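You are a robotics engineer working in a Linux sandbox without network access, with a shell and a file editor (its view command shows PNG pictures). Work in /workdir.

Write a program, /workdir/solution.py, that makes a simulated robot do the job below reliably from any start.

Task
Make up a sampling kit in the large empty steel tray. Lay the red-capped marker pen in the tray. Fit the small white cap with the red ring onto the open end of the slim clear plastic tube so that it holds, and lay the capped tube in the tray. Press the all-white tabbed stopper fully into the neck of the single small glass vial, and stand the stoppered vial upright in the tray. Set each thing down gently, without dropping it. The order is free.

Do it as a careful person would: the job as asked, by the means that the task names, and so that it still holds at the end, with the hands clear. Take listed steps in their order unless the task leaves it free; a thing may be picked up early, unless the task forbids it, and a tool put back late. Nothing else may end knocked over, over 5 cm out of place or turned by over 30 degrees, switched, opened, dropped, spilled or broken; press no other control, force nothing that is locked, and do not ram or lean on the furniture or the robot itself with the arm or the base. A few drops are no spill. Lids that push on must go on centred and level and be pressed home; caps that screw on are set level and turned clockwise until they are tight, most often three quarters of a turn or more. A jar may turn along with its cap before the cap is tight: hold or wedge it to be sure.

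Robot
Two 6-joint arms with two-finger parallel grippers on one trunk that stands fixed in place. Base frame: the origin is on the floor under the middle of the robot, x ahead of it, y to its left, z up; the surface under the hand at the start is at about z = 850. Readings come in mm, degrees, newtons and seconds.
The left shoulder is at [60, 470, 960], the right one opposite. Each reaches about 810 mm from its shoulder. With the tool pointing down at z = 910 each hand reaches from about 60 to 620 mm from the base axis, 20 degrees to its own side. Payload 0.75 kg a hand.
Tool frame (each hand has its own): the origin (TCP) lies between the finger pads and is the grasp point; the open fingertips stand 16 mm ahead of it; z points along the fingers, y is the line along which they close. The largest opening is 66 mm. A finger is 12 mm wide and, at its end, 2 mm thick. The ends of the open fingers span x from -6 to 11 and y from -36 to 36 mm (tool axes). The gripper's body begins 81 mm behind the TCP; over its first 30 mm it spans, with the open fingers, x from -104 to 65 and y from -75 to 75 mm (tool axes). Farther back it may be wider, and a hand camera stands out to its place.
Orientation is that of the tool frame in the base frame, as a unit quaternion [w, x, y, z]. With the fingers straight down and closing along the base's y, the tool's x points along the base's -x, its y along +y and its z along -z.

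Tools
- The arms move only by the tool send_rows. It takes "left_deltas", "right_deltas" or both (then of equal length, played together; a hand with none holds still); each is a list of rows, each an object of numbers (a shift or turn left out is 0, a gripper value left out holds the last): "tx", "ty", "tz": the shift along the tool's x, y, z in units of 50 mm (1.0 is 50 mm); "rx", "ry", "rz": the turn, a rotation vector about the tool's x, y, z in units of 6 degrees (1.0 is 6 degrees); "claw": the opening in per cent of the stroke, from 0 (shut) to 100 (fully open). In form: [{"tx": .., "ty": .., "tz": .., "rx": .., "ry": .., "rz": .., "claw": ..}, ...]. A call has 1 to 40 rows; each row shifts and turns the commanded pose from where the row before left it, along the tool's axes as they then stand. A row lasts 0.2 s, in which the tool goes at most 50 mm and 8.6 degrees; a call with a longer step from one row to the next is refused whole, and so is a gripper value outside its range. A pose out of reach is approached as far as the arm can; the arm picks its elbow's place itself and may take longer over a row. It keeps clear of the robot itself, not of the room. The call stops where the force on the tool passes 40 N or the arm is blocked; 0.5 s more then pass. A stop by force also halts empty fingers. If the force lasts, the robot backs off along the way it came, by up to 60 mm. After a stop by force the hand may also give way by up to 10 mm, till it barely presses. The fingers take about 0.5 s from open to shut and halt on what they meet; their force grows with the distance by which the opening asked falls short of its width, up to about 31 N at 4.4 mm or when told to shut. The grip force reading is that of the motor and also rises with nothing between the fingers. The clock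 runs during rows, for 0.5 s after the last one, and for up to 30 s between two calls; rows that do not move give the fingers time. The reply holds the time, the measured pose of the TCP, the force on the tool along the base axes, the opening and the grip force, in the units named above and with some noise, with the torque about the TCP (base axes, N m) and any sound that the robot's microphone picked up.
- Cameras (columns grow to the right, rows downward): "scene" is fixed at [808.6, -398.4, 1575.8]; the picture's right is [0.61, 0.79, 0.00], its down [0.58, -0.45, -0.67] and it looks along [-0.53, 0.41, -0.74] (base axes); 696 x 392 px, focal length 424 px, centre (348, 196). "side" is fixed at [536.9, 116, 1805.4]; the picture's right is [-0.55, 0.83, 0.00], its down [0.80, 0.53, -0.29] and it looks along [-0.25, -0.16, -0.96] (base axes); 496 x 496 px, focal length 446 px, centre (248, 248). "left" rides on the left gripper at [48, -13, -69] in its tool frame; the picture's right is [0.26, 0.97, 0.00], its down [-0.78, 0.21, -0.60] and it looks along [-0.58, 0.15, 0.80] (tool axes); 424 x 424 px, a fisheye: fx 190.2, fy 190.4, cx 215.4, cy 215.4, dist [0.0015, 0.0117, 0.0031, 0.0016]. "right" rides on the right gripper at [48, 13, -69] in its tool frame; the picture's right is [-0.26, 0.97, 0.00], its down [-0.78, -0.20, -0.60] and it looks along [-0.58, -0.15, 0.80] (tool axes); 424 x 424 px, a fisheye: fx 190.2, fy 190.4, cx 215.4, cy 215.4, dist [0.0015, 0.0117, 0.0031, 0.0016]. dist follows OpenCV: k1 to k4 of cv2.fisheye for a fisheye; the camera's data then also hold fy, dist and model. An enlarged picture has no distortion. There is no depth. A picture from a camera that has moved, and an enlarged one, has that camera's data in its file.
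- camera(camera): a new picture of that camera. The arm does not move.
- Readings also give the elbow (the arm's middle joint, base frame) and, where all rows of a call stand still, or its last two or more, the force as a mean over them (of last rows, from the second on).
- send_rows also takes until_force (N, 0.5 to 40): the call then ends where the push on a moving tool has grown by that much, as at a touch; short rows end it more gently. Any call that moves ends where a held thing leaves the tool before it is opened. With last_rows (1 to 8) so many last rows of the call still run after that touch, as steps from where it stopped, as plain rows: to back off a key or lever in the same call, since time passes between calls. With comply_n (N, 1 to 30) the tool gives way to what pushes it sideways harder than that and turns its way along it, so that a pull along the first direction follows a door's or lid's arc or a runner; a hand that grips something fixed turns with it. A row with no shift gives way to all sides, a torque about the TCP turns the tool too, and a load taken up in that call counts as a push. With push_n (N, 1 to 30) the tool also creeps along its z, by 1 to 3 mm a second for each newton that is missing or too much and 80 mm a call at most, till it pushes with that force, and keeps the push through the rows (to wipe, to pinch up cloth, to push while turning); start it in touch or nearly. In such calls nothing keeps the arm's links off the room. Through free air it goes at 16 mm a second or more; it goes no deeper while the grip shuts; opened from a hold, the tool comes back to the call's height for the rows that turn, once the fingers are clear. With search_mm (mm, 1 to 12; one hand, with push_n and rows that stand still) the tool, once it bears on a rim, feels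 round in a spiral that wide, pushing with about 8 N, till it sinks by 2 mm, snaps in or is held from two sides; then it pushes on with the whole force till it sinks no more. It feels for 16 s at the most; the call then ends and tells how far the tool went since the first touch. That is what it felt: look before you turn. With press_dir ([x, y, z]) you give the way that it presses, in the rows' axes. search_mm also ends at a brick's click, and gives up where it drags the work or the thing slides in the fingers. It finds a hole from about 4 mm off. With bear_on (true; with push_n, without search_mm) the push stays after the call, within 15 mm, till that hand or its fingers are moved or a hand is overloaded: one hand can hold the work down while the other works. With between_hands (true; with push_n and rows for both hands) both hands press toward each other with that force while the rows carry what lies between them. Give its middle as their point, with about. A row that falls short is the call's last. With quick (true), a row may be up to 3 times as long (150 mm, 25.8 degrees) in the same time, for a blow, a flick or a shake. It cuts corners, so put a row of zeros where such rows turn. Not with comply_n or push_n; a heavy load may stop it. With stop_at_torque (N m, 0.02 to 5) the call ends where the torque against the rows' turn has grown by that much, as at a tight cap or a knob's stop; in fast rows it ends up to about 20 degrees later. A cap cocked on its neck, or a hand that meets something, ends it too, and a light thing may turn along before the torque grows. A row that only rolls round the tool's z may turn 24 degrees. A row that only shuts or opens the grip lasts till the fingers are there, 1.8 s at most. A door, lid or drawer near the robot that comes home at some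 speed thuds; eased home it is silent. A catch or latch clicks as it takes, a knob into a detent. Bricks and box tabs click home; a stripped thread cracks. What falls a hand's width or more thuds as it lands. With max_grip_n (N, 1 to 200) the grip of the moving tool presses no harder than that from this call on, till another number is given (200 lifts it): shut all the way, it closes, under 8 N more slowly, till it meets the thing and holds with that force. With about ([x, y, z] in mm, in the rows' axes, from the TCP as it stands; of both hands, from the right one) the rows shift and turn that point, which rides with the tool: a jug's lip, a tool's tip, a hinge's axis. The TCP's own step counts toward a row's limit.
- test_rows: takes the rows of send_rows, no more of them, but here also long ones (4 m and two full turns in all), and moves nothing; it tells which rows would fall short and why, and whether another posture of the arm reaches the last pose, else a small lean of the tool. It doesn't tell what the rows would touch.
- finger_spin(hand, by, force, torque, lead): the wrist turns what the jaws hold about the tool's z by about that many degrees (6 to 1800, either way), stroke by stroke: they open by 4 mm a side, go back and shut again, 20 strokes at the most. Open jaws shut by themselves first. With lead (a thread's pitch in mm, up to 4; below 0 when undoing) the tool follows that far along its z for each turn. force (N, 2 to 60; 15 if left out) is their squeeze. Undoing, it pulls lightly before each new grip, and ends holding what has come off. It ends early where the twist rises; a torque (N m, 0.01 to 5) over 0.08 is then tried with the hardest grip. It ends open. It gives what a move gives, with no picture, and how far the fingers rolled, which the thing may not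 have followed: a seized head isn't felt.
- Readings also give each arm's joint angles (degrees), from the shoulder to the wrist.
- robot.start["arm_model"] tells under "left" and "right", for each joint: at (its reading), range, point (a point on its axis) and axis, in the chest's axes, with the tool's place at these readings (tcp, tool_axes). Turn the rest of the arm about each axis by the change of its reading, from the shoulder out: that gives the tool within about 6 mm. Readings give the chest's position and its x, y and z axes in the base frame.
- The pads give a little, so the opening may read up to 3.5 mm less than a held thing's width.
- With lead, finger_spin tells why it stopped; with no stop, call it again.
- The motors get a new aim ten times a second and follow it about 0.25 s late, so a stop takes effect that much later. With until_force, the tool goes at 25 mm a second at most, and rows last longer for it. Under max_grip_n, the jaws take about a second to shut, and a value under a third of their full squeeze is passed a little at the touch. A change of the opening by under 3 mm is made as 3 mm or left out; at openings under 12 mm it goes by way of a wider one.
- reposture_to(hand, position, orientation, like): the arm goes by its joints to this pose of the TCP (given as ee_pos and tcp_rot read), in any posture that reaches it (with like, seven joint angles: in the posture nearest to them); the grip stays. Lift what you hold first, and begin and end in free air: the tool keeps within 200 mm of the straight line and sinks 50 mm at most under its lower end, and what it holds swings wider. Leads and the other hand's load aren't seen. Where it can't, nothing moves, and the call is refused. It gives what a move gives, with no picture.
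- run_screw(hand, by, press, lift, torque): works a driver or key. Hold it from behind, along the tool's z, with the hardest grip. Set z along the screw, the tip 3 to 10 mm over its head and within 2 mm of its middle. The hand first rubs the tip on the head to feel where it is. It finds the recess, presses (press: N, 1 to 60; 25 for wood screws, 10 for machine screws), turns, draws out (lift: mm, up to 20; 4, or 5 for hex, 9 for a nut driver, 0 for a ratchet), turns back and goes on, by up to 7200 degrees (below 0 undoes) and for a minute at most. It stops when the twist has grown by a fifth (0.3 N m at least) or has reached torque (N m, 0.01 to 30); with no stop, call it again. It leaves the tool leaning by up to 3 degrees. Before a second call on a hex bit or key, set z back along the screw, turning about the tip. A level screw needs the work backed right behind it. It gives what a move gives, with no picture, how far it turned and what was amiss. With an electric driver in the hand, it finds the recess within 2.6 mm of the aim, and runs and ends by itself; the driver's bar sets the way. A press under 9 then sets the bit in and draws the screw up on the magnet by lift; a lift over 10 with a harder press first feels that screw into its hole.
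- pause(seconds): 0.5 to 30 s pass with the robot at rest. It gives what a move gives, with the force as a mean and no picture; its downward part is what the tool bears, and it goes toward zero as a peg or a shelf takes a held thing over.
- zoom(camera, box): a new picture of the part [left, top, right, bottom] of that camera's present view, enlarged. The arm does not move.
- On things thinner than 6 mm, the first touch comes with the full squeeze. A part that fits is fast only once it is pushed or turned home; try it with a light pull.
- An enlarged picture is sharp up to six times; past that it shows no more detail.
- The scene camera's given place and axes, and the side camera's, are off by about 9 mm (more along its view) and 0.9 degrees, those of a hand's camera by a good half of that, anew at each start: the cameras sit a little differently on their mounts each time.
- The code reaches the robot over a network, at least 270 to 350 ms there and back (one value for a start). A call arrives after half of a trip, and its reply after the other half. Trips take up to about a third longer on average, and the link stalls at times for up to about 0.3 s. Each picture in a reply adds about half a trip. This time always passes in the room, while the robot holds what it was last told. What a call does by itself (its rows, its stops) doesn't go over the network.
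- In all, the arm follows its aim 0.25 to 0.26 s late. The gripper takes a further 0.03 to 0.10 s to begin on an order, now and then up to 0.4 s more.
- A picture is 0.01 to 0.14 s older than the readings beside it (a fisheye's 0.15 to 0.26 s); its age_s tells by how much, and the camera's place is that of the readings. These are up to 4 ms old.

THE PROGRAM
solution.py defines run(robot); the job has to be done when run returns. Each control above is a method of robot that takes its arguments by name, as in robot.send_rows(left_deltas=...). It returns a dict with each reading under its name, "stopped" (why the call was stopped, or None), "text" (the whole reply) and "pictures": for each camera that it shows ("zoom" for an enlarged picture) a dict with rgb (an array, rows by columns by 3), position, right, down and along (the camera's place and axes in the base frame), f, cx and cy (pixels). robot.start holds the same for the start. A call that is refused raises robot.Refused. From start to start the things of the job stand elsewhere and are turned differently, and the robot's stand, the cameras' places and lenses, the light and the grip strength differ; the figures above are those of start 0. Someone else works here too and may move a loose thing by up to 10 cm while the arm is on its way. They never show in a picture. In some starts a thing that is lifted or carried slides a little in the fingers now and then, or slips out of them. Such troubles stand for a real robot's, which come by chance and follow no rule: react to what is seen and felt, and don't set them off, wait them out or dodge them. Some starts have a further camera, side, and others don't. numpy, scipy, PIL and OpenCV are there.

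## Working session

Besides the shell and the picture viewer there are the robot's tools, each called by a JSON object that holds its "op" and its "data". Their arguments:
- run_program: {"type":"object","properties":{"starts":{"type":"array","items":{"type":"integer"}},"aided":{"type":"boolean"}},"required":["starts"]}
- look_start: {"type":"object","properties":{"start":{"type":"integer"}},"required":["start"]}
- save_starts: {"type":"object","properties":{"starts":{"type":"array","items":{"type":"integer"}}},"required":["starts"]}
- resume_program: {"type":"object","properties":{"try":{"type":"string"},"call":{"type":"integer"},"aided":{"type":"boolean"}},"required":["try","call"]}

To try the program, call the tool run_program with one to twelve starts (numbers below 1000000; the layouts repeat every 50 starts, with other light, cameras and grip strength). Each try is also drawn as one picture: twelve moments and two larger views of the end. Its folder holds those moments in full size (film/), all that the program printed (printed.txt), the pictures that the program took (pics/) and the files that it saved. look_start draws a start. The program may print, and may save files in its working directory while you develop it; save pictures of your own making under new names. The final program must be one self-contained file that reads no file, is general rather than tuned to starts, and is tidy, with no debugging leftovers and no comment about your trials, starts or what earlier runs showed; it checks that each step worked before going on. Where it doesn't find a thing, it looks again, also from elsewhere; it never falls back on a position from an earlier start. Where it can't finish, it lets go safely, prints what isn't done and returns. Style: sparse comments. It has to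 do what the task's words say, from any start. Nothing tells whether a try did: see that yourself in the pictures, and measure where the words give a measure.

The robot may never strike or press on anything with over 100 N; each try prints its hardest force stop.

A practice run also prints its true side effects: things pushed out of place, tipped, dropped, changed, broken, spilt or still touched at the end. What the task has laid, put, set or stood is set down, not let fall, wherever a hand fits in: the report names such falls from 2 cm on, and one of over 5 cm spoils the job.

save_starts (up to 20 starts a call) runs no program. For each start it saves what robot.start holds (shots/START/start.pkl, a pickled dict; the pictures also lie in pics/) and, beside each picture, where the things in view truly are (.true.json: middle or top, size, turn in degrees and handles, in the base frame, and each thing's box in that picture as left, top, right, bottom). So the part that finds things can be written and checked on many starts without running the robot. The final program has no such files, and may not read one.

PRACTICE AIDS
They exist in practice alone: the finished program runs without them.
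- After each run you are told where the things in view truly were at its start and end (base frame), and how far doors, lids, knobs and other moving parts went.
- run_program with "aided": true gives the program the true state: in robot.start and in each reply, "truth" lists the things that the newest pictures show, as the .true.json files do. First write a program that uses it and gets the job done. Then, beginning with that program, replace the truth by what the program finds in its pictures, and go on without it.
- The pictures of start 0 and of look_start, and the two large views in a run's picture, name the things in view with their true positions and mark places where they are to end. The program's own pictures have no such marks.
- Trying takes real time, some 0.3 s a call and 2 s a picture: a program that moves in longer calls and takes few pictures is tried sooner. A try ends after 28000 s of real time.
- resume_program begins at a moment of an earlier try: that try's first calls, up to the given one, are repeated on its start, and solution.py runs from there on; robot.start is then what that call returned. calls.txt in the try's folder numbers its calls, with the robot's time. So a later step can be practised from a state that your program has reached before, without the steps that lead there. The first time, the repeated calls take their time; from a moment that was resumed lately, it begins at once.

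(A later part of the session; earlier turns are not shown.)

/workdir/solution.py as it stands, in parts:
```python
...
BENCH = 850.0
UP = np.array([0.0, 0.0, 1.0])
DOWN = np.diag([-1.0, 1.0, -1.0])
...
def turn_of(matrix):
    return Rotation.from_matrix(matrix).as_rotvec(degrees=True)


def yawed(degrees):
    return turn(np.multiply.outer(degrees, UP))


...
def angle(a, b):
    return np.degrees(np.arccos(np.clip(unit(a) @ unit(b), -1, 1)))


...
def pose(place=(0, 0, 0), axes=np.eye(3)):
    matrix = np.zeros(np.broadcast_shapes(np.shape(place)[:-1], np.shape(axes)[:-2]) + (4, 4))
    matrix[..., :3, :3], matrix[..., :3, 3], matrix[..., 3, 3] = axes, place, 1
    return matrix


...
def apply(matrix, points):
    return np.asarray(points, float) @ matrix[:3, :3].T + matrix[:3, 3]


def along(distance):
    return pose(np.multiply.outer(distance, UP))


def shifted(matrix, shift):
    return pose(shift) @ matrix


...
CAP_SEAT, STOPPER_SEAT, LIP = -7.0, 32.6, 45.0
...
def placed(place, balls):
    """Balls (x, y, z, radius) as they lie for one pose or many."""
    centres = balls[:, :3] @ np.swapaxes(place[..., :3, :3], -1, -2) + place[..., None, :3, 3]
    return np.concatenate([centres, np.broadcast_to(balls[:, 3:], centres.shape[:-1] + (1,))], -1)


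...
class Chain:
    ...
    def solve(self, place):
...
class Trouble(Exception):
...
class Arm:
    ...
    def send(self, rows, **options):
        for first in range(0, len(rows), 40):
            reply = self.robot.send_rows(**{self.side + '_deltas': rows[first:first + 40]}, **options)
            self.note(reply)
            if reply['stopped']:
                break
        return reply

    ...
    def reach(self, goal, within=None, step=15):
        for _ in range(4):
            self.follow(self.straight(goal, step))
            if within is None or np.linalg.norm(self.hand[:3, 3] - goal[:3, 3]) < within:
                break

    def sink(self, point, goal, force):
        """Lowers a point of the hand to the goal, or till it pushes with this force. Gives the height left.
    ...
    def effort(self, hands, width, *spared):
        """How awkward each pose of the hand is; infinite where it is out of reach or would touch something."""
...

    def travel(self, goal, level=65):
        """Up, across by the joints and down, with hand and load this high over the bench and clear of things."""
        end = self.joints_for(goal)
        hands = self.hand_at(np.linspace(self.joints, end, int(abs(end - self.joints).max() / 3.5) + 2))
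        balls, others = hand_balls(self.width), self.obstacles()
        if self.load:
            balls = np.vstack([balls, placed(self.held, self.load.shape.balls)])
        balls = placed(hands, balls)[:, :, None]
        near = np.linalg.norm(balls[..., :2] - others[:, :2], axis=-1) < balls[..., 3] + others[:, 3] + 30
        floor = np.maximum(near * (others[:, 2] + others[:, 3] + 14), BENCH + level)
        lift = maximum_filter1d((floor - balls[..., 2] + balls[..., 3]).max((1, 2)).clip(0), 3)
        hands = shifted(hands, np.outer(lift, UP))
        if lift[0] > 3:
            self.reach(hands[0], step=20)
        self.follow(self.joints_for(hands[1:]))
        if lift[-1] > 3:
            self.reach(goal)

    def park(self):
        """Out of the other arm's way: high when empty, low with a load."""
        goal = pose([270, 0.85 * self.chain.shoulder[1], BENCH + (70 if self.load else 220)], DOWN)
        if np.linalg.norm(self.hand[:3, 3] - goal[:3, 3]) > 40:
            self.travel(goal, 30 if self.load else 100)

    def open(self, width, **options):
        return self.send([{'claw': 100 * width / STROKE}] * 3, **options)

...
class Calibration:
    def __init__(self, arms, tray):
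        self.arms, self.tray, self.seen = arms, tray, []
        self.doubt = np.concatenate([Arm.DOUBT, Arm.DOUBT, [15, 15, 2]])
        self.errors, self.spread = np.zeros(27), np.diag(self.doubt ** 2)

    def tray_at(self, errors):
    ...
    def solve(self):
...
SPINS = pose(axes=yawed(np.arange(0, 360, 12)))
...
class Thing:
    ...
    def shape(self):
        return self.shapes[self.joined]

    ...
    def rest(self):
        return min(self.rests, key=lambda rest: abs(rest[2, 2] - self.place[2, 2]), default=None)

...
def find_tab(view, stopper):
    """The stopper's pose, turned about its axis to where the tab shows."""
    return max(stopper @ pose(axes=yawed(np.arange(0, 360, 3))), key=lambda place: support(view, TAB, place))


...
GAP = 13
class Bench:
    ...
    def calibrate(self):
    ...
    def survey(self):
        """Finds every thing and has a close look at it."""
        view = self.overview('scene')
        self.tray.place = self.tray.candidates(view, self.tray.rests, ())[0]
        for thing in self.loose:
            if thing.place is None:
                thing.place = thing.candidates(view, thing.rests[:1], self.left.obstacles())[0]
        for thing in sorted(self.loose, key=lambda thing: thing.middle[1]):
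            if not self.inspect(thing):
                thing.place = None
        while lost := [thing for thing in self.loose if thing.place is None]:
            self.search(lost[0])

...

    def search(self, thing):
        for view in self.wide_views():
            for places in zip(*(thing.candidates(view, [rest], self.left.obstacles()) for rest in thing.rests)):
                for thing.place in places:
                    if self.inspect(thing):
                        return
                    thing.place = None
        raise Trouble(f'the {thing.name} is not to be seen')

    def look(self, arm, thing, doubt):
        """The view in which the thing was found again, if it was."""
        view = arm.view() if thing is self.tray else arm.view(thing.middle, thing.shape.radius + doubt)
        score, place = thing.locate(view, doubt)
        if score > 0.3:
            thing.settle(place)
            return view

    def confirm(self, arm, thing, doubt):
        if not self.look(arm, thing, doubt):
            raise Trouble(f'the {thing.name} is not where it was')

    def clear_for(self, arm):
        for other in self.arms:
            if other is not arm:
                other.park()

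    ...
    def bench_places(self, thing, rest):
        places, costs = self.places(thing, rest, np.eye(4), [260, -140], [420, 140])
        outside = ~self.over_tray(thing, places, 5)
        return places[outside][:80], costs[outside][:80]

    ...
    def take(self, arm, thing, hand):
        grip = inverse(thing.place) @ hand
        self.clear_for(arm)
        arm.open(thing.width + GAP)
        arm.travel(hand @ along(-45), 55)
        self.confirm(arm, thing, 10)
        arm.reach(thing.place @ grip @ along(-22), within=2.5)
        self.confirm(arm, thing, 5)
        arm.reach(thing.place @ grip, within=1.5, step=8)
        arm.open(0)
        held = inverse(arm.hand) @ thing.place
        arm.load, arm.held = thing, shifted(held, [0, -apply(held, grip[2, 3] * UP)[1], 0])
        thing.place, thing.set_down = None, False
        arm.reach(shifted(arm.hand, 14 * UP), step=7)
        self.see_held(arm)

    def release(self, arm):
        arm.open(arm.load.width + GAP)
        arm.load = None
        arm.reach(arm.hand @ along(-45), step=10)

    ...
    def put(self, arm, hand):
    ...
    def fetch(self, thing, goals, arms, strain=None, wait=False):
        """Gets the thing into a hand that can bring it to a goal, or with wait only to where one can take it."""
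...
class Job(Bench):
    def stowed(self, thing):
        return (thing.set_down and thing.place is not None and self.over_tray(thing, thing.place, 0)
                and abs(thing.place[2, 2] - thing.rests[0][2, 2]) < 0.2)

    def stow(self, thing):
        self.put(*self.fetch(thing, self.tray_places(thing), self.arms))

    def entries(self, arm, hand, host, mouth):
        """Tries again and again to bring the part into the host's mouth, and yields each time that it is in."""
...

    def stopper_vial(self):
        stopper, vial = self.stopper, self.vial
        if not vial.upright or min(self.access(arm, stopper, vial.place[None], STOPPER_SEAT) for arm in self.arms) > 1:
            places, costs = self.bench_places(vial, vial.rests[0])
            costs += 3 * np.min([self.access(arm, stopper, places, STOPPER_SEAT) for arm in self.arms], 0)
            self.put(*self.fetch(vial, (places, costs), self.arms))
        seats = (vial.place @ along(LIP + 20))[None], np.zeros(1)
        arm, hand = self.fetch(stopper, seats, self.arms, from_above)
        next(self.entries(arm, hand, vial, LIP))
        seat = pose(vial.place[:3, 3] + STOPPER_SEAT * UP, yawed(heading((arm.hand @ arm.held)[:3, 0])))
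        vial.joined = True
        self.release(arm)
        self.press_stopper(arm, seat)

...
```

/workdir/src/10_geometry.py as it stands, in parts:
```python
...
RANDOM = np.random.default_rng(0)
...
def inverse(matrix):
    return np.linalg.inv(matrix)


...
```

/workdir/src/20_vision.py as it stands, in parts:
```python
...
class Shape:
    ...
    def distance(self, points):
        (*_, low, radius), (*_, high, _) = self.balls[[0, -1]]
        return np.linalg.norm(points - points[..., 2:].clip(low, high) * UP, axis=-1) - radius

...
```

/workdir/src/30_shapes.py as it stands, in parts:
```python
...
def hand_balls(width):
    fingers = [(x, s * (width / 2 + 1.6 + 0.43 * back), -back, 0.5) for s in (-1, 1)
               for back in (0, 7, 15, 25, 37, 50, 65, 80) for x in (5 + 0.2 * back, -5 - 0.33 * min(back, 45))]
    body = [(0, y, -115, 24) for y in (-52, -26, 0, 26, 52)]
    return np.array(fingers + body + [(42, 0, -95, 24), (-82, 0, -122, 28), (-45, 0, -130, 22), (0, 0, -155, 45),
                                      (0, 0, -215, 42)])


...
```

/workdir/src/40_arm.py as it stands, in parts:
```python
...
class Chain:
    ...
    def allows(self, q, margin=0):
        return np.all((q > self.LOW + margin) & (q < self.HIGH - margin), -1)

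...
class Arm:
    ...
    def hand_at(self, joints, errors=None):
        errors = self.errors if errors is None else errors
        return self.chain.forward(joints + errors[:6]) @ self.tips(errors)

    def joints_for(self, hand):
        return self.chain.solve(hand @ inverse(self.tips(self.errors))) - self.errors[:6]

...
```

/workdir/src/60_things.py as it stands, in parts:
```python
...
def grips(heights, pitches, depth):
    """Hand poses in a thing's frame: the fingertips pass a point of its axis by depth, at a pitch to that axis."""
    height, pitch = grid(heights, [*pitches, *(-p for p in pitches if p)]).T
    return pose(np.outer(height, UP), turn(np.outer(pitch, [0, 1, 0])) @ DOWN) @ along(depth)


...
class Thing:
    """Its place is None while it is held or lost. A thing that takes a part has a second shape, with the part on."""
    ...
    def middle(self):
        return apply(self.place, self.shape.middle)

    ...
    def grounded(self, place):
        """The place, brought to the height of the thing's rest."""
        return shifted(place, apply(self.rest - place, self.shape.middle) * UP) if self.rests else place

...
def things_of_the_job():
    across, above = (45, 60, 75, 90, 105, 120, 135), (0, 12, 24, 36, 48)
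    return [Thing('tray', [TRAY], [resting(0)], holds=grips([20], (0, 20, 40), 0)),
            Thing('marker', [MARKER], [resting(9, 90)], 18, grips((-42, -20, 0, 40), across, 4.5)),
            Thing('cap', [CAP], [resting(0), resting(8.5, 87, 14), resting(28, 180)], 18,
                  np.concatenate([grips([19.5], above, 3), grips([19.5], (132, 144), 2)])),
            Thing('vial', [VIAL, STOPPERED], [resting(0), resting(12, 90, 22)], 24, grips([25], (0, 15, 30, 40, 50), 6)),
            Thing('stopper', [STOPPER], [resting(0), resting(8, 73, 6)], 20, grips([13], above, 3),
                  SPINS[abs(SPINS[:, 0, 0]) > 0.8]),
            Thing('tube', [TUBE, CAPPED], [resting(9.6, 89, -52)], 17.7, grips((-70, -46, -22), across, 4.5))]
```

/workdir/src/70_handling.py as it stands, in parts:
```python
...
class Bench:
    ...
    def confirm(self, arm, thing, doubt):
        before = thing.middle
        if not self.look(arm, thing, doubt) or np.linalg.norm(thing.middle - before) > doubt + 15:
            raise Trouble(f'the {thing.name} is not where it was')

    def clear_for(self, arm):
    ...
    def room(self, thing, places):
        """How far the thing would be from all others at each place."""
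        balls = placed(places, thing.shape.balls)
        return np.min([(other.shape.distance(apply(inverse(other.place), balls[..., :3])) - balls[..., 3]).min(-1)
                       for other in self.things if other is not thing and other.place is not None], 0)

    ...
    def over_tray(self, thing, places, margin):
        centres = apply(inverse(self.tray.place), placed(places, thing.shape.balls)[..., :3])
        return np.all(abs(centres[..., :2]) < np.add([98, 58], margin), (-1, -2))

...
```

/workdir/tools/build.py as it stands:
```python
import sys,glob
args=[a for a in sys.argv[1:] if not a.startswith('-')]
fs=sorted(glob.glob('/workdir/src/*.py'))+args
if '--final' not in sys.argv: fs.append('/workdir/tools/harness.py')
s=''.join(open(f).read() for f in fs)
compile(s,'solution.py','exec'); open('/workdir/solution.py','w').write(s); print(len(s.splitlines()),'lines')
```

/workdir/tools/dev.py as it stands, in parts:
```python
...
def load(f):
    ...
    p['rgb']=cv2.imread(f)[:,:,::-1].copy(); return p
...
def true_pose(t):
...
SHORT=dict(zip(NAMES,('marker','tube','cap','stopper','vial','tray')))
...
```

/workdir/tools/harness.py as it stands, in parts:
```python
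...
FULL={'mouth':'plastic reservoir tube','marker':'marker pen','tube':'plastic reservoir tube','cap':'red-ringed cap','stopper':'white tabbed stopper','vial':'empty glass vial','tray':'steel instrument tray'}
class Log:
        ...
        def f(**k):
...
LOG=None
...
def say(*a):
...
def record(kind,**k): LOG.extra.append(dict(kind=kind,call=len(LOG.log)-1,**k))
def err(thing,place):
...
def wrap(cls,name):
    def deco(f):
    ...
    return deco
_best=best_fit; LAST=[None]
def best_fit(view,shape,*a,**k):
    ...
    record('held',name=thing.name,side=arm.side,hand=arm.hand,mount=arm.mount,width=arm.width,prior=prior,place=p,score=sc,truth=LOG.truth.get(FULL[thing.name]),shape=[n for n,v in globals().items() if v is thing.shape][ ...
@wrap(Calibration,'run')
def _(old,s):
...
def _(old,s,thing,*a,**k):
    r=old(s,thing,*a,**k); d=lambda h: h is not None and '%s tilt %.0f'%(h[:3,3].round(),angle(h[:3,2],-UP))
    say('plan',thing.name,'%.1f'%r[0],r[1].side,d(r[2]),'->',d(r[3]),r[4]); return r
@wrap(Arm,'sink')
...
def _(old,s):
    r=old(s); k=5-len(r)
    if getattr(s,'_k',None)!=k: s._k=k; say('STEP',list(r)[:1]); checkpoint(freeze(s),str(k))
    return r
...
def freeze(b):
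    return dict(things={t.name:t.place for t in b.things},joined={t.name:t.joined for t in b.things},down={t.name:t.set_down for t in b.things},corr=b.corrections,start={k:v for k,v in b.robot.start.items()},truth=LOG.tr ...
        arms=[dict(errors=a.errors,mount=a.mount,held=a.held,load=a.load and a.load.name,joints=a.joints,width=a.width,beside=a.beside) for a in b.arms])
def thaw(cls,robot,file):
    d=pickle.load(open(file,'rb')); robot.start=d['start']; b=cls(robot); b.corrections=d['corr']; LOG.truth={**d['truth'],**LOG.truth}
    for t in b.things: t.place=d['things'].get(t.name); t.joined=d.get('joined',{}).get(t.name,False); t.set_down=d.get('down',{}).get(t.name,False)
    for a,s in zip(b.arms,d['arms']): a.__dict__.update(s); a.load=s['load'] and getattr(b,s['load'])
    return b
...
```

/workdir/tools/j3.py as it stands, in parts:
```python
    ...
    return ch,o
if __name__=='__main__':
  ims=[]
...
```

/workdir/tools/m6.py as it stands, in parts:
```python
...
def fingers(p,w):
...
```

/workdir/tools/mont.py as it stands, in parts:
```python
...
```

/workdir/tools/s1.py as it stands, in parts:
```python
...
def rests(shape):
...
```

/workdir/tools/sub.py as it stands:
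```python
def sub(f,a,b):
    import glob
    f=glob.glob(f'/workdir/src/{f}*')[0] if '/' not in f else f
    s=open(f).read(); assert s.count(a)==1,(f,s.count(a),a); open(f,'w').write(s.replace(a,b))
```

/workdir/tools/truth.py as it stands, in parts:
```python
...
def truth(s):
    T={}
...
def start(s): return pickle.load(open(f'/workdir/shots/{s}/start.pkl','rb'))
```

```bash
cd /workdir; cat >> tools/sub.py <<'E'
def between(f,a,b,new):
    import glob
    p=glob.glob('/workdir/src/'+f+'*')[0]; s=open(p).read(); i=s.index(a); j=s.index(b,i) if b else len(s)
    open(p,'w').write(s[:i]+new+s[j:])
E
python3 - <<'E'
import sys; sys.path.insert(0,'tools')
from sub import sub,between
between('80','    def stopper_vial',None,'''    def vial_at_hand(self, limit):
        """The arm that gets at the vial's neck best. The vial is moved if even that is more awkward than the limit."""
        def access(places):
            return np.array([self.access(arm, self.stopper, places, STOPPER_SEAT) for arm in self.arms])

        vial = self.vial
        if not vial.upright or access(vial.place[None]).min() > limit:
            places, costs = self.bench_places(vial, vial.rests[0])
            self.put(*self.fetch(vial, (places, costs + 3 * access(places).min(0)), self.arms))
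        return self.arms[access(vial.place[None]).argmin()]

    def stopper_vial(self):
        self.vial_at_hand(1)
        seats = (self.vial.place @ along(LIP + 20))[None], np.zeros(1)
        arm, hand = self.fetch(self.stopper, seats, self.arms, from_above)
        next(self.entries(arm, hand, self.vial, LIP))
        self.vial.joined = True
        self.release(arm)

    def press_stopper(self):
        """With a fingertip on either side of the tab."""
        def handiest(hands):
            return hands[arm.effort(hands, 11, vial).argmin()]

        vial, arm = self.vial, self.vial_at_hand(2.5)
        self.clear_for(arm)
        hand = handiest(vial.place @ along(LIP) @ SPINS @ pose(axes=DOWN))
        for _ in range(3):
            arm.open(vial.width + GAP)
            for _ in range(2):
                arm.travel(shifted(hand, 28 * UP))
                seat = find_tab(self.confirm(arm, vial, 8), vial.place @ along(STOPPER_SEAT))
                hand = handiest(seat @ pose([-1, 0, 13.7], yawed([0, 180]) @ DOWN))
            arm.open(11)
            arm.reach(shifted(hand, 10 * UP), within=1.5, step=5)
            proud = arm.sink(np.zeros(3), hand[:3, 3] - 6 * UP, 12) - 6
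            arm.reach(shifted(arm.hand, 30 * UP), step=6)
            if abs(proud) < 2.5:
                vial.pressed = True
                return
        raise Trouble('the stopper is not home')

    def part_hands(self):
        max(self.arms, key=lambda arm: arm.hand[2, 3]).park()
        for arm in self.arms:
            arm.beside = np.zeros((1, 4))

    def empty_hands(self):
        """Sets down what is still held, well away from the rest."""
        for arm in self.arms:
            arm.send([{}] * 2)
            if arm.load and arm.width < arm.load.width - 6:
                arm.load = None
        if any(arm.load for arm in self.arms):
            self.part_hands()
        for arm in self.arms:
            if arm.load:
                self.put(*self.fetch(arm.load, self.bench_places(arm.load, arm.load.rests[0], 340, 130), [arm]))

    def let_go(self):
        """Lowers what is still held till it touches, and opens the fingers."""
        for arm in self.arms:
            if arm.load:
                arm.park()
                lowest = placed(arm.hand @ arm.held, arm.load.shape.balls) @ [0, 0, 1, -1]
                arm.reach(shifted(arm.hand, (BENCH + 10 - lowest.min()) * UP))
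                arm.sink(np.zeros(3), arm.hand[:3, 3] - 25 * UP, 5)
                self.release(arm)

    def left_to_do(self):
        marker, tube, vial = self.marker, self.tube, self.vial
        steps = [('lay the marker in the tray', self.stowed(marker), lambda: self.stow(marker)),
                 ('cap the tube', tube.joined, self.cap_tube),
                 ('lay the tube in the tray', self.stowed(tube), lambda: self.stow(tube)),
                 ('put the stopper in the vial', vial.joined, self.stopper_vial),
                 ('press the stopper home', vial.pressed, self.press_stopper),
                 ('stand the vial in the tray', self.stowed(vial), lambda: self.stow(vial))]
        return {name: action for name, done, action in steps if not done}

    def work(self):
        self.empty_hands()
        if not self.calibrated:
            self.calibrate()
        self.survey()
        for _ in range(12):
            if not (steps := self.left_to_do()):
                return [arm.park() for arm in self.arms]
            next(iter(steps.values()))()
            if not self.left_to_do():
                self.survey()
        raise Trouble('the steps do not hold')


def run(robot):
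    job = Job(robot)
    for _ in range(8):
        try:
            job.work()
            return print('The kit is made up.')
        except (Trouble, robot.Refused) as trouble:
            print(f'Starting over: {trouble}.')
            say('TROUBLE',trouble)
    try:
        job.let_go()
    except (Trouble, robot.Refused) as trouble:
        print(f'Could not let go: {trouble}.')
    print('Not done:', '; '.join(job.left_to_do()) or 'the last check')
''')
sub('70','''        before = thing.middle
        if not self.look(arm, thing, doubt) or np.linalg.norm(thing.middle - before) > doubt + 15:
            raise Trouble(f'the {thing.name} is not where it was')
''','''        before, view = thing.middle, self.look(arm, thing, doubt)
        if not view or np.linalg.norm(thing.middle - before) > doubt + 15:
            raise Trouble(f'the {thing.name} is not where it was')
        return view
''')
sub('70','''                thing.place, thing.set_down = None, False
        while''','''                thing.place = None
        while''')
sub('70','''    def search(self, thing):
''','''    def search(self, thing):
        thing.set_down = thing.pressed = False
''')
sub('40','''    def travel(self, goal, level=65):
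        """Up, across by the joints and down, with hand and load this high over the bench and clear of things."""''','''    def travel(self, goal, level=65, descend=True):
        """Up, across by the joints and down, with hand and load this high over the bench and clear of things."""''')
sub('40','''        if lift[-1] > 3:''','''        if descend and lift[-1] > 3:''')
sub('40','''        if np.linalg.norm(self.hand[:3, 3] - goal[:3, 3]) > 40:
            self.travel(goal, 30 if self.load else 100)''','''        if np.linalg.norm(self.hand[:2, 3] - goal[:2, 3]) > 30 or self.hand[2, 3] < goal[2, 3] - 30:
            self.travel(goal, 30 if self.load else 100, descend=False)''')
sub('50','''        self.doubt = np.concatenate([Arm.DOUBT, Arm.DOUBT, [15, 15, 2]])
        self.errors, self.spread = np.zeros(27), np.diag(self.doubt ** 2)
''','''        self.doubt = np.concatenate([Arm.DOUBT, Arm.DOUBT, [20, 20, 2]])
        self.errors, self.spread = np.zeros(27), np.diag(self.doubt ** 2)
        self.solve()
''')
s=open('tools/harness.py').read()
s=s.replace("corr=b.corrections,","pressed={t.name:t.pressed for t in b.things},").replace("b.corrections=d['corr']","b.calibrated=True").replace("t.set_down=d.get('down',{}).get(t.name,False)","t.set_down=d.get('down',{}).get(t.name,False); t.pressed=d.get('pressed',{}).get(t.name,False)")
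s=s.replace("k=5-len(r)","k=6-len(r)")
a=s.index("_best=best_fit"); b=s.index("@wrap(Calibration,'run')")
s=s[:a]+'''_best=best_fit; FITS=[]
def best_fit(view,shape,*a,**k):
    r=_best(view,shape,*a,**k); FITS.append(r); del FITS[:-6]; return r
_view=Arm.view; CUR=[None]
def _v(s,*a,**k): CUR[0]=s; return _view(s,*a,**k)
Arm.view=_v
def note_look(tag,thing,prior,sc,p,a):
    arm=CUR[0]
    say('look',arm.side[0],thing.name,tag,'%.2f'%sc,'moved',(apply(p,thing.shape.middle)-apply(prior,thing.shape.middle)).round(1),'err',err(thing,p))
    record('look',name=thing.name,side=arm.side,hand=arm.hand,mount=arm.mount,width=arm.width,prior=prior,place=p,score=sc,args=a,truth=LOG.truth.get(FULL[thing.name]),shape=[n for n,v in globals().items() if v is thing.shape][0],held=arm.held if arm.load else None)
@wrap(Thing,'locate')
def _(old,s,view,doubt,*a):
    r=old(s,view,doubt,*a)
    if doubt!=36: note_look('(%d)'%doubt,s,s.place,*r,(doubt,))
    return r
@wrap(Thing,'recognise')
def _(old,s,view):
    prior=s.place; j=s.joined; r=old(s,view); F=FITS[-len(s.shapes):]
    note_look('(rec'+''.join(':%.2f'%f[0] for f in F).replace('0.','.')+')',s,prior,r,[f for f in F if f[0]==r][0][1],('rec',))
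    if j!=s.joined: say('JOINED',s.name,s.joined)
    return r
@wrap(Bench,'search')
def _(old,s,thing): say('search',thing.name); return old(s,thing)
@wrap(Bench,'see_held')
def _(old,s,arm,*a,**k):
    prior=arm.held; thing=arm.load; r=old(s,arm,*a,**k); near,far=FITS[-2:]; sc,p=far if arm.held is far[1] else near
    say('held',arm.side[0],thing.name,'w%.1f'%arm.width,'far%.2f'%far[0],'%.2f'%sc,'moved',(apply(p,thing.shape.middle)-apply(prior,thing.shape.middle)).round(1),turn_of(p[:3,:3]@prior[:3,:3].T).round(1),'err',err(thing,arm.hand@p),'FAR'*(p is far[1]))
    record('held',name=thing.name,side=arm.side,hand=arm.hand,mount=arm.mount,width=arm.width,prior=prior,place=p,score=sc,truth=LOG.truth.get(FULL[thing.name]),shape=[n for n,v in globals().items() if v is thing.shape][0]); return r
_fingers=learn_fingers
def learn_fingers(arm):
    r=_fingers(arm); say('fingers',arm.side,'%.2f'%FITS[-1][0],FITS[-1][1][:3,3]); return r
'''+s[b:]
s=s.replace("""d=lambda h: h is not None and '%s tilt %.0f'%(h[:3,3].round(),angle(h[:3,2],-UP))
    say('plan',thing.name,'%.1f'%r[0],r[1].side,d(r[2]),""","""d=lambda h: h is not None and '%s tilt %.0f'%(h[:3,3].round(),angle(h[:3,2],-UP))
    say('plan',thing.name,'%.1f'%r[0],r[1].side,r[2] is not None and d(thing.place@r[2]),""")
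open('tools/harness.py','w').write(s)
s=open('tools/build.py').read()
s=s.replace("compile(s,","import re\nif '--final' in sys.argv: s=re.sub(r'(?m)^ *(say|record)\\(.*\\n','',s)\ncompile(s,")
open('tools/build.py','w').write(s)
E
python3 tools/build.py; python3 -m pyflakes solution.py 2>/dev/null | head; ls shots/0; python3 -c "
import json;print(json.load(open('shots/0/pics/000_side.true.json')))" | head -c 1500; ls shots/0/pics; cat tools/truth.py | head -30
```

```text
1466 lines
pics
start.pkl
{'time_s': 0.0, 'things': [{'name': 'marker pen', 'centre': [444.0, 230.0, 859.0], 'size': [135.0, 20.0, 18.0], 'yaw': 2.0, 'tilt': 0, 'foot_top_z': [850.0, 868.0], 'box': [303, 344, 344, 406]}, {'name': 'steel instrument tray', 'top': [542.0, -21.0, 851.0], 'size': [196.0, 116.0], 'yaw': -36.0}, {'name': 'plastic reservoir tube', 'centre': [348.0, 72.0, 859.0], 'size': [29.0, 21.0, 104.0], 'yaw': -91.0, 'tilt': 89, 'foot_top_z': [845.0, 874.0], 'box': [270, 275, 302, 310]}, {'name': 'white tabbed stopper', 'centre': [356.0, -288.0, 860.0], 'size': [20.0, 20.0, 20.0], 'yaw': 42.0, 'tilt': 0, 'foot_top_z': [850.0, 870.0], 'box': [143, 203, 152, 212]}, {'name': 'vial neck', 'top': [453.0, -295.0, 882.0], 'size': [14.0, 14.0], 'yaw': -68.0}, {'name': 'empty glass vial', 'centre': [453.0, -295.0, 872.0], 'size': [24.0, 24.0, 45.0], 'yaw': -68.0, 'tilt': 0, 'foot_top_z': [850.0, 895.0], 'box': [110, 231, 125, 246]}, {'name': 'red-ringed cap', 'centre': [300.0, -50.0, 864.0], 'size': [18.0, 18.0, 28.0], 'yaw': -90.0, 'tilt': 0, 'foot_top_z': [850.0, 878.0], 'box': [245, 238, 253, 249]}, {'name': 'steel instrument tray', 'centre': [542.0, -21.0, 861.0], 'size': [207.0, 127.0, 22.0], 'yaw': -36.0, 'tilt': 0, 'foot_top_z': [850.0, 872.0], 'box': [139, 300, 251, 390]}]}
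000_left.json
000_left.png
000_left.true.json
000_right.json
000_right.png
000_right.true.json
000_scene.json
000_scene.png
000_scene.true.json
000_side.json
000_side.png
000_side.true.json
import json,glob,pickle,numpy as np
def truth(s):
    T={}
    for f in glob.glob(f'/workdir/shots/{s}/pics/*.true.json'):
        for t in json.load(open(f))['things']:
            k=t['name']+('_top' if 'top' in t else '')
            T[k]=t
    return T
def start(s): return pickle.load(open(f'/workdir/shots/{s}/start.pkl','rb'))
```

```bash
cd /workdir/tools; cat > k1.py <<'E'
# kinematic dry run of the job planner
from dev import *
import truth as TR, collections
def say(*a): pass
def record(*a,**k): pass
class R:
    def __init__(s,start): s.start=start
    class Refused(Exception): pass
LOGS=[]; JOB=[None]; MING=collections.defaultdict(lambda:99); CTX=['']
def follow(s,path):
    path=np.array(path); b=JOB[0]
    if not s.chain.allows(path,-3).all(): LOGS.append('LIMIT %s %s %s'%(CTX[0],s.side,path[~s.chain.allows(path,-3)][0].round()))
    full=np.vstack([s.joints,path])
    if abs(np.diff(full,axis=0)).max()>40: LOGS.append('JUMP %s %s'%(CTX[0],abs(np.diff(full,axis=0)).max(0).round()))
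    H=s.hand_at(path); B=placed(H,hand_balls(s.width)); parts=[('hand',B)]
    if s.load: parts.append(('load',placed(H@s.held,s.load.shape.balls)))
    for n,B in parts:
        for t in b.things:
            if t.place is not None and not (n=='load' and t is b.vial and s.load is b.stopper) and not (t is b.vial and n=='hand' and s.width<12):
                g=(t.shape.distance(apply(inverse(t.place),B[...,:3]))-B[...,3]).min()
                if g<1: LOGS.append('HIT %s %s %s %s %.1f'%(CTX[0],n,s.load and s.load.name,t.name,g))
        if n=='hand' and (B[...,2]-B[...,3]).min()<BENCH-1: LOGS.append('BENCH %s %.1f'%(CTX[0],(B[...,2]-B[...,3]).min()))
        o=[a for a in b.arms if a is not s][0]; O=placed(o.hand,hand_balls(o.width))
        g=(np.linalg.norm(B[:,:,None,:3]-O[:,:3],axis=-1)-B[:,:,None,3]-O[:,3]).min()
        if g<3: LOGS.append('HANDS %s %s %.1f'%(CTX[0],n,g))
        if n=='hand' and ((B[...,0]+B[...,3]>680)&(B[...,2]<BENCH+200)).any(): LOGS.append('FAR %s %.0f'%(CTX[0],(B[...,0]+B[...,3]).max()))
        if n=='load': MING['high '+s.load.name]=min(MING['high '+s.load.name],-((B[...,2]-B[...,3]).min(1).max()-BENCH))
    s.joints=path[-1]
def opn(s,w,**k):
    b=JOB[0]
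    s.width=w or min((t for t in b.things[1:] if t.place is not None),key=lambda t:t.shape.distance(apply(inverse(t.place),s.hand[:3,3]))).width
def sink(s,point,goal,force):
    left={5:12,6:0,22:5,12:6}[force]; s.heard+='snap'
    s.joints=s.joints_for(shifted(s.hand,goal+left*UP-apply(s.hand,point))); return left
Arm.follow=follow; Arm.open=opn; Arm.sink=sink; Arm.send=lambda *a,**k:None; Arm.view=lambda *a,**k:True
Thing.locate=lambda s,*a:(1,shifted(s.grounded(s.place),RANDOM.normal(0,[0.01,0.01,1.]))) if s.rests else (1,s.place)
Thing.recognise=lambda s,v:1
import dev
dev.find_tab=lambda v,p:p@pose(axes=yawed(TABYAW[0])) if JOB[0].vial.joined else p
TABYAW=[0]
class J(Job):
    def see_held(s,arm): return True
    def take(s,arm,t,g): LOGS.append('%s:%s'%(arm.side[0],t.name)); CTX[0]='take '+t.name; super().take(arm,t,g); CTX[0]='after take '+t.name
    def put(s,arm,h): CTX[0]='put '+arm.load.name; super().put(arm,h); CTX[0]='after put'
    def plan(s,*a,**k):
        r=super().plan(*a,**k)
        if r[2] is None and r[4]: LOGS.append('%.0f'%r[0])
        return r
    def meeting(s,*a): r=super().meeting(*a); CTX[0]='meet'; return r
def dry(k,move=False,seed=0,state=None):
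    st=TR.start(k); T=TR.truth(k); b=JOB[0]=J(R(st)); LOGS.clear(); MING.clear(); t0=time.time(); rng=np.random.default_rng(k+seed*100)
    for t in b.things: t.place=true_pose(T[[n for n in SHORT if SHORT[n]==t.name][0]])
    for a in b.arms: a.errors=rng.normal(0,Arm.DOUBT*.8)
    TABYAW[0]=rng.uniform(0,360)
    if move:
        t=b.things[rng.integers(1,6)]
        for _ in range(100):
            a=rng.uniform(0,6.28); p=shifted(t.place,rng.uniform(50,100)*np.array([np.cos(a),np.sin(a),0]))
            B=placed(p,t.shape.balls)
            if b.room(t,p)>10 and not b.over_tray(t,p,5) and B[:,0].min()>200 and B[:,0].max()<600: t.place=p; LOGS.append('moved %s %s'%(t.name,t.middle[:2].round())); break
    if state: state(b,rng)
    b.calibrated=True
    try: b.work(); res='ok'
    except Trouble as t: res='TROUBLE %s'%t
    out=[x for i,x in enumerate(LOGS) if not i or x!=LOGS[i-1]]
    print(k,res,'%.0fs'%(time.time()-t0),' '.join(out),'| high',{n[5:]:round(-v) for n,v in MING.items()},flush=True)
if __name__=='__main__':
    for k in eval(sys.argv[1]): dry(k,len(sys.argv)>2,int(sys.argv[2]) if len(sys.argv)>2 else 0)
E
(python3 k1.py "range(0,30,2)" > /tmp/k_a.txt 2>&1 &  python3 k1.py "range(1,30,2)" > /tmp/k_b.txt 2>&1; wait); cat /tmp/k_a.txt /tmp/k_b.txt | cut -c1-420
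```

```text
0 ok 10s l:marker 2 r:cap 0 l:tube 1 l:tube 3 r:stopper 0 r:vial 1 | high {'marker': 37, 'cap': 168, 'tube': 39, 'stopper': 70, 'vial': 35}
2 ok 10s l:marker r:marker 1 r:cap 0 l:tube 1 r:tube 1 r:stopper 0 r:vial 2 | high {'marker': 37, 'cap': 168, 'tube': 39, 'stopper': 70, 'vial': 39}
4 ok 8s l:marker 1 r:cap 0 l:tube 1 2 r:stopper 0 r:vial 5 | high {'marker': 45, 'cap': 153, 'tube': 39, 'stopper': 72, 'vial': 51}
6 ok 7s l:marker 0 r:cap 0 l:tube 1 2 r:stopper 1 r:vial 3 | high {'marker': 36, 'cap': 129, 'tube': 38, 'stopper': 69, 'vial': 36}
8 ok 7s l:marker 1 r:cap 0 l:tube 1 r:stopper 0 r:vial 2 | high {'marker': 38, 'cap': 153, 'tube': 39, 'stopper': 70, 'vial': 38}
10 ok 8s l:marker 1 r:cap 0 l:tube 1 3 r:stopper 0 r:vial 1 | high {'marker': 37, 'cap': 153, 'tube': 46, 'stopper': 70, 'vial': 37}
12 ok 16s l:marker r:marker 0 r:cap 0 l:tube 1 r:tube 0 r:stopper 0 r:vial 1 | high {'marker': 42, 'cap': 153, 'tube': 44, 'stopper': 69, 'vial': 40}
14 ok 14s l:marker r:marker 1 r:cap 0 l:tube 1 r:tube 1 r:stopper 0 r:vial 1 | high {'marker': 43, 'cap': 168, 'tube': 43, 'stopper': 70, 'vial': 37}
16 ok 7s l:marker 2 r:cap 0 l:tube 1 5 r:stopper 0 r:vial 1 | high {'marker': 37, 'cap': 153, 'tube': 45, 'stopper': 70, 'vial': 38}
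18 ok 9s l:marker 1 r:cap 0 l:tube 1 r:tube 2 r:stopper 0 r:vial 3 | high {'marker': 39, 'cap': 168, 'tube': 40, 'stopper': 71, 'vial': 42}
20 ok 11s l:marker r:marker 2 r:cap 0 l:tube 1 r:tube 5 r:stopper 0 r:vial 4 | high {'marker': 45, 'cap': 153, 'tube': 40, 'stopper': 71, 'vial': 39}
22 ok 15s LIMIT after put left [-61.  45.  27.  -0. 109. -61.] l:marker r:marker LIMIT take marker left [-65.  59.  28.   2.  94. -66.] LIMIT take marker left [-63.  56.  31.   2.  94. -63.] 0 r:cap 0 l:tube 1 r:tube 0 r:stopper 0 r:vial 1 | high {'marker': 47, 'cap': 168, 'tube': 39, 'stopper': 70, 'vial': 37}
24 ok 12s l:marker r:marker 0 r:cap 0 l:tube 1 r:tube 1 r:stopper 0 r:vial 1 | high {'marker': 38, 'cap': 153, 'tube': 36, 'stopper': 69, 'vial': 39}
26 ok 8s l:marker 1 r:cap 0 l:tube 1 2 r:stopper LIMIT take stopper left [-46.  59.  32.   4.  79. 139.] 0 r:vial l:vial 2 | high {'marker': 37, 'cap': 153, 'tube': 38, 'stopper': 70, 'vial': 38}
28 ok 10s l:marker 1 r:cap 0 l:tube 1 l:tube 2 r:stopper 0 r:vial 3 | high {'marker': 37, 'cap': 129, 'tube': 40, 'stopper': 69, 'vial': 38}
1 ok 13s l:marker r:marker 0 r:cap 0 l:tube 1 r:tube 0 r:stopper 0 r:vial 1 | high {'marker': 39, 'cap': 168, 'tube': 39, 'stopper': 70, 'vial': 41}
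3 ok 8s l:marker 2 r:cap 0 l:tube 1 l:tube 5 r:stopper 0 r:vial 2 | high {'marker': 39, 'cap': 153, 'tube': 40, 'stopper': 69, 'vial': 37}
5 ok 8s l:marker 1 r:cap 0 l:tube 1 r:tube 3 r:stopper 0 r:vial 2 | high {'marker': 38, 'cap': 153, 'tube': 40, 'stopper': 71, 'vial': 37}
7 ok 13s LIMIT after put left [-61.  44.  28.   0. 109. -61.] l:marker r:marker 0 r:cap 0 l:tube 1 r:tube 0 r:stopper 0 r:vial 1 | high {'marker': 37, 'cap': 153, 'tube': 38, 'stopper': 70, 'vial': 38}
9 ok 13s l:marker r:marker 1 r:cap 0 l:tube 1 r:tube 1 r:stopper 0 l:vial 1 | high {'marker': 62, 'cap': 153, 'tube': 63, 'stopper': 71, 'vial': 38}
11 ok 12s l:marker r:marker 1 r:cap 0 l:tube 1 r:tube 3 r:stopper 0 r:vial l:vial 3 | high {'marker': 40, 'cap': 153, 'tube': 37, 'stopper': 71, 'vial': 40}
13 ok 12s l:marker r:marker 4 r:cap 0 l:tube 1 r:tube 10 FAR put tube 684 FAR put tube 683 r:stopper FAR take stopper 681 0 r:vial 2 | high {'marker': 46, 'cap': 153, 'tube': 43, 'stopper': 72, 'vial': 36}
15 ok 12s l:marker r:marker 1 r:cap 0 l:tube 1 r:tube 3 r:stopper 0 r:vial 4 | high {'marker': 45, 'cap': 168, 'tube': 45, 'stopper': 71, 'vial': 40}
17 ok 12s LIMIT after put left [-60.  41.  29.   0. 111. -60.] l:marker r:marker 1 r:cap 0 l:tube 1 r:tube 1 r:stopper 0 r:vial 1 | high {'marker': 42, 'cap': 168, 'tube': 41, 'stopper': 76, 'vial': 38}
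19 ok 11s l:marker r:marker 1 r:cap 0 l:tube 1 r:tube 3 r:stopper 0 r:vial l:vial 3 | high {'marker': 40, 'cap': 153, 'tube': 39, 'stopper': 70, 'vial': 39}
21 ok 8s l:marker 1 r:cap LIMIT take cap left [-42.  53.  31.  -6.  96.  81.] 0 l:tube 1 3 r:stopper 0 r:vial 2 | high {'marker': 43, 'cap': 153, 'tube': 47, 'stopper': 70, 'vial': 37}
23 ok 9s l:marker 0 r:cap 0 l:tube 1 2 r:stopper 0 r:vial l:vial 2 | high {'marker': 36, 'cap': 168, 'tube': 39, 'stopper': 68, 'vial': 37}
25 ok 12s l:marker r:marker 2 r:cap 0 l:tube 1 r:tube 3 r:stopper 0 r:vial 1 | high {'marker': 41, 'cap': 168, 'tube': 40, 'stopper': 69, 'vial': 45}
27 ok 12s l:marker r:marker 0 r:cap 0 l:tube 1 r:tube 0 r:stopper 0 r:vial 0 | high {'marker': 64, 'cap': 168, 'tube': 39, 'stopper': 71, 'vial': 38}
29 ok 10s l:marker 0 r:cap 0 l:tube 1 r:stopper 0 r:vial l:vial 0 | high {'marker': 37, 'cap': 153, 'tube': 47, 'stopper': 69, 'vial': 38}
```

```bash
cd /workdir; python3 - <<'E'
import sys; sys.path.insert(0,'tools')
from sub import sub,between
sub('40',"np.arccos(np.clip(cosine, -1, 1)), np.arctan2(y, x)","np.arccos(np.clip(cosine, -1, 0.9)), np.arctan2(y, x)")
E
cd tools; cat > k2.py <<'E'
from k1 import *
def topple(name,k):
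    def f(b,rng):
        t=getattr(b,name); t.place=pose([*t.middle[:2],0],yawed(rng.uniform(0,360)))@t.rests[k]; LOGS.append('[%s %d]'%(name,k))
    return f
for k in eval(sys.argv[1]):
    dry(k,False,1,topple(*[('cap',1),('cap',2),('stopper',1),('vial',1)][k%4]))
E
(python3 k1.py "range(0,30)" 1 > /tmp/k_a.txt 2>&1 &  python3 k2.py "range(0,24)" > /tmp/k_b.txt 2>&1; wait); cat /tmp/k_a.txt /tmp/k_b.txt | sed 's/| high.*//; s/LIMIT [a-z ]*\[[^]]*\]/L/g' | cut -c1-300
```

```text
0 ok 9s moved vial [ 428. -361.] l:marker 2 r:cap 0 l:tube 1 l:tube 3 r:stopper 0 r:vial 1 
1 ok 12s moved tube [255.   8.] l:marker r:marker 0 r:cap 0 l:tube 1 r:tube 1 r:stopper 0 r:vial 1 
2 ok 10s moved stopper [ 273. -156.] l:marker r:marker 1 r:cap 0 l:tube 1 r:tube 3 r:stopper 0 r:vial 2 
3 ok 9s moved marker [486. 177.] l:marker 2 r:cap 0 l:tube 1 l:tube 2 r:stopper 0 r:vial 3 
4 ok 7s moved marker [269. 292.] l:marker 1 r:cap 0 l:tube 1 4 r:stopper 0 r:vial 3 
5 ok 13s moved vial [ 431. -296.] l:marker r:marker 1 r:cap 0 l:tube 1 r:tube 2 r:stopper 0 r:vial 1 
6 ok 8s moved marker [544. 249.] l:marker 0 r:cap 0 l:tube 1 r:stopper 1 r:vial l:vial 2 
7 ok 13s moved tube [333.  35.] L l:marker r:marker 0 r:cap 0 l:tube 1 r:tube 0 r:stopper 0 r:vial 1 
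8 ok 7s moved marker [417. 196.] l:marker 1 r:cap 0 l:tube 1 2 r:stopper 0 r:vial 2 
9 ok 12s moved vial [305. -83.] l:marker r:marker 1 r:cap 0 l:tube 1 r:tube 1 r:stopper 0 l:vial 1 
10 ok 8s moved marker [264. 133.] l:marker 1 r:cap 0 l:tube 1 4 r:stopper 0 r:vial 1 
11 ok 12s moved stopper [ 350. -171.] l:marker r:marker 1 r:cap 0 l:tube 1 r:tube 1 r:stopper 0 r:vial l:vial 3 
12 ok 16s moved vial [ 276. -278.] l:marker r:marker 0 r:cap 0 l:tube 1 r:tube 0 r:stopper 0 r:vial 1 
13 ok 12s moved cap [218. -45.] l:marker r:marker 2 r:cap 0 l:tube 1 r:tube 6 r:stopper 0 r:vial 1 
14 ok 13s moved cap [328.  45.] l:marker r:marker 0 r:cap 0 l:tube 1 4 r:stopper 0 r:vial 1 
15 ok 14s moved cap [329. -48.] l:marker r:marker 2 r:cap 0 l:tube 1 r:tube 5 r:stopper 0 r:vial 3 
16 ok 9s moved vial [ 439. -150.] l:marker 2 r:cap 0 l:tube 1 r:tube 2 r:stopper 0 r:vial 3 
17 ok 13s moved stopper [ 395. -339.] L l:marker r:marker 0 r:cap 0 l:tube 1 r:tube 1 r:stopper 0 r:vial 1 
18 ok 10s moved vial [ 301. -189.] l:marker 1 r:cap 0 l:tube 1 r:tube 1 r:stopper 0 r:vial 3 
19 ok 12s moved marker [379. 197.] l:marker r:marker 2 r:cap 0 l:tube 1 r:tube 1 r:stopper 0 r:vial l:vial 3 
20 ok 11s moved cap [229.   3.] l:marker r:marker 2 r:cap 0 l:tube 1 r:tube 1 r:stopper 0 r:vial 4 
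21 ok 8s moved vial [ 357. -241.] l:marker 1 r:cap L L 0 l:tube 1 4 r:stopper 0 r:vial 2 
22 ok 18s moved stopper [ 377. -341.] L l:marker r:marker 0 r:cap 0 l:tube 1 r:tube 0 r:stopper 0 r:vial 2 
23 ok 9s moved cap [321. -40.] l:marker 1 r:cap 0 l:tube 1 3 r:stopper 0 r:vial l:vial 2 
24 ok 17s moved tube [332.  76.] l:marker r:marker 0 r:cap 0 l:tube 1 r:tube 1 r:stopper 0 r:vial 1 
25 ok 13s moved tube [310.   1.] l:marker r:marker 2 r:cap 0 l:tube 1 r:tube 4 r:stopper 0 r:vial 3 
26 ok 9s moved tube [305. 211.] l:marker 1 r:cap 0 l:tube 1 4 r:stopper 0 r:vial l:vial 3 
27 ok 10s moved marker [502.  39.] r:marker 1 r:cap 0 l:tube 1 r:tube 0 r:stopper 0 r:vial 2 
28 ok 10s moved stopper [ 232. -264.] l:marker 3 r:cap L 0 l:tube 1 l:tube 2 r:stopper 0 r:vial 3 
29 ok 9s moved marker [515. 358.] l:marker 0 r:cap 0 l:tube 1 2 r:stopper 0 r:vial 2 
0 ok 11s [cap 1] l:marker 2 r:cap 0 l:tube 1 l:tube 2 r:stopper 0 r:vial 1 
1 ok 16s [cap 2] l:marker r:marker 1 r:cap 0 l:tube 1 r:tube 0 r:stopper 0 r:vial 1 
2 ok 10s [stopper 1] l:marker r:marker 1 r:cap 0 l:tube 1 r:tube 2 r:stopper 1 r:vial 2 
3 TROUBLE no way to move the vial 9s [vial 1] l:marker 3 r:cap L 0 l:tube 1 l:tube 3 
4 ok 9s [cap 1] l:marker 1 r:cap 0 l:tube 1 2 r:stopper 0 r:vial 2 
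5 ok 15s [cap 2] l:marker r:marker 1 l:cap 0 r:tube 1 3 r:stopper 0 r:vial 2 
6 ok 8s [stopper 1] l:marker 1 r:cap 0 l:tube 1 l:stopper r:stopper 0 r:vial l:vial 2 
7 ok 15s [vial 1] L l:marker r:marker 1 r:cap 0 l:tube 1 r:tube 0 r:vial 2 r:stopper l:stopper 0 l:vial 2 
8 ok 9s [cap 1] l:marker 1 r:cap 0 l:tube 1 3 r:stopper 0 r:vial 2 
9 ok 17s [cap 2] l:marker r:marker 1 r:cap 0 l:tube 1 r:tube 1 r:stopper 0 r:vial 2 
10 ok 11s [stopper 1] l:marker 1 r:cap 0 l:tube 1 l:tube 1 r:stopper 0 r:vial 0 
11 ok 14s [vial 1] l:marker r:marker 1 r:cap 0 l:tube 1 r:tube 1 r:vial 2 r:stopper l:stopper 0 l:vial 3 
12 ok 22s [cap 1] l:marker r:marker 0 l:tube r:cap l:cap 0 r:tube 1 r:stopper 0 r:vial 0 
13 ok 17s [cap 2] l:marker r:marker 3 l:cap L L l:cap r:cap 0 l:tube 1 r:tube 7 r:stopper 0 r:vial 1 
14 ok 16s [stopper 1] l:marker r:marker 1 r:cap 0 l:tube 1 r:tube 3 r:stopper 0 r:vial 1 
15 ok 14s [vial 1] l:marker r:marker 1 r:cap 0 l:tube 1 r:tube 2 r:vial 2 l:stopper 0 r:vial 3 
16 ok 11s [cap 1] l:marker 1 r:cap 0 l:tube 1 l:tube 2 r:stopper 0 r:vial 0 
17 ok 18s [cap 2] L l:marker r:marker 0 r:cap 0 l:tube 1 r:tube 1 r:stopper 0 r:vial 1 
18 ok 11s [stopper 1] l:marker 1 r:cap 0 l:tube 1 r:tube 1 r:stopper 1 r:vial 2 
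19 ok 15s [vial 1] l:marker r:marker 2 r:cap 0 l:tube 1 r:tube 2 r:vial 2 r:stopper 0 r:vial 5 
20 ok 17s [cap 1] l:marker r:marker 2 l:cap r:cap 0 l:tube 1 r:tube 2 r:stopper 0 r:vial 3 
21 ok 13s [cap 2] l:marker 2 r:cap L L r:cap 0 l:tube 1 4 r:stopper 0 r:vial 2 
22 ok 19s [stopper 1] L l:marker r:marker 0 r:cap 0 l:tube 1 r:tube 0 r:stopper 0 r:vial 2 
Traceback (most recent call last):
  File "/workdir/tools/k2.py", line 7, in <module>
    dry(k,False,1,topple(*[('cap',1),('cap',2),('stopper',1),('vial',1)][k%4]))
    ~~~^^^^^^^^^^^^^^^^^^^^^^^^^^^^^^^^^^^^^^^^^^^^^^^^^^^^^^^^^^^^^^^^^^^^^^^^
  File "/workdir/tools/k1.py", line 63, in dry
    try: b.work(); res='ok'
         ~~~~~~^^
  File "/workdir/src/80_job.py", line 176, in work
    self.survey()
    ~~~~~~~~~~~^^
  File "/workdir/src/70_handling.py", line 42, in survey
    self.search(lost[0])
    ~~~~~~~~~~~^^^^^^^^^
  File "/workdir/src/70_handling.py", line 60, in search
    for view in self.wide_views():
                ~~~~~~~~~~~~~~~^^
  File "/workdir/src/70_handling.py", line 49, in wide_views
    yield self.overview(camera)
          ~~~~~~~~~~~~~^^^^^^^^
  File "/workdir/src/70_handling.py", line 17, in overview
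    self.last_overview = View(mosaic(self.robot, camera, REGION))
                              ~~~~~~^^^^^^^^^^^^^^^^^^^^^^^^^^^^
  File "/workdir/src/20_vision.py", line 281, in mosaic
    tile = robot.zoom(camera=camera, box=[int(v) for v in (*corner, *corner + size // 3)])['pictures']['zoom']
           ^^^^^^^^^^
AttributeError: 'R' object has no attribute 'zoom'
```

```bash
cd /workdir; python3 - <<'E'
import sys; sys.path.insert(0,'tools')
from sub import sub,between
sub('60',"(0, 12, 24, 36, 48)\n","(0, 12, 24, 36, 48, 90)\n")
sub('60',"np.concatenate([grips([19.5], above, 3), grips([19.5], (132, 144), 2)])","grips([19.5], (*above, 132, 144), 3)")
sub('60',"24, grips([25], (0, 15, 30, 40, 50), 6)),","24,\n                  grips([25], (0, 15, 30, 40, 50, 90), 6)),")
s=open('tools/k1.py').read().replace("if not i or x!=LOGS[i-1]","if not i or x!=LOGS[i-1] or x[1:2]==':'"); open('tools/k1.py','w').write(s)
E
cd tools; (python3 k2.py "[1,3,7,9,23]" > /tmp/k_a.txt 2>&1 &  python3 k2.py "[5,13,27,26,25]" > /tmp/k_b.txt 2>&1; wait); cat /tmp/k_a.txt /tmp/k_b.txt | sed 's/| high.*//; s/LIMIT [a-z ]*\[[^]]*\]/L/g' | cut -c1-300; cd ..; python3 tools/build.py
```

```text
1 ok 19s [cap 2] l:marker r:marker 0 l:cap r:cap r:cap 0 l:tube 1 r:tube 0 r:stopper 0 r:vial 1 
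3 ok 15s [vial 1] l:marker 3 r:cap 0 l:tube 1 l:tube 3 r:vial l:vial 2 r:stopper l:stopper 0 r:vial 2 
7 ok 19s [vial 1] L l:marker r:marker 0 r:cap 0 l:tube 1 r:tube 0 r:vial 2 r:stopper l:stopper 0 r:vial 1 
9 ok 21s [cap 2] l:marker r:marker 0 r:cap r:cap r:cap 0 l:tube 1 r:tube 1 r:stopper 0 r:vial 3 
23 ok 13s [vial 1] l:marker 1 r:cap 0 l:tube 1 l:tube 1 r:vial l:vial 2 r:stopper l:stopper 0 l:vial 3 
5 ok 17s [cap 2] l:marker r:marker 1 l:cap l:cap l:cap 0 r:tube 1 3 r:stopper 0 r:vial 1 
13 ok 18s [cap 2] l:marker r:marker 3 l:cap L L r:cap r:cap 0 l:tube 1 r:tube 8 FAR put tube 681 FAR put tube 680 r:stopper 0 r:vial 1 
27 ok 17s [vial 1] l:marker r:marker 0 r:cap 0 l:tube 1 r:tube 1 r:vial 2 r:stopper 0 r:vial 1 
26 ok 11s [stopper 1] l:marker 1 r:cap 0 l:tube 1 4 r:stopper 1 r:vial l:vial 3 
25 ok 19s [cap 2] l:marker r:marker 1 r:cap r:cap r:cap 0 l:tube 1 r:tube 3 r:stopper 0 r:vial 1 
1467 lines
```

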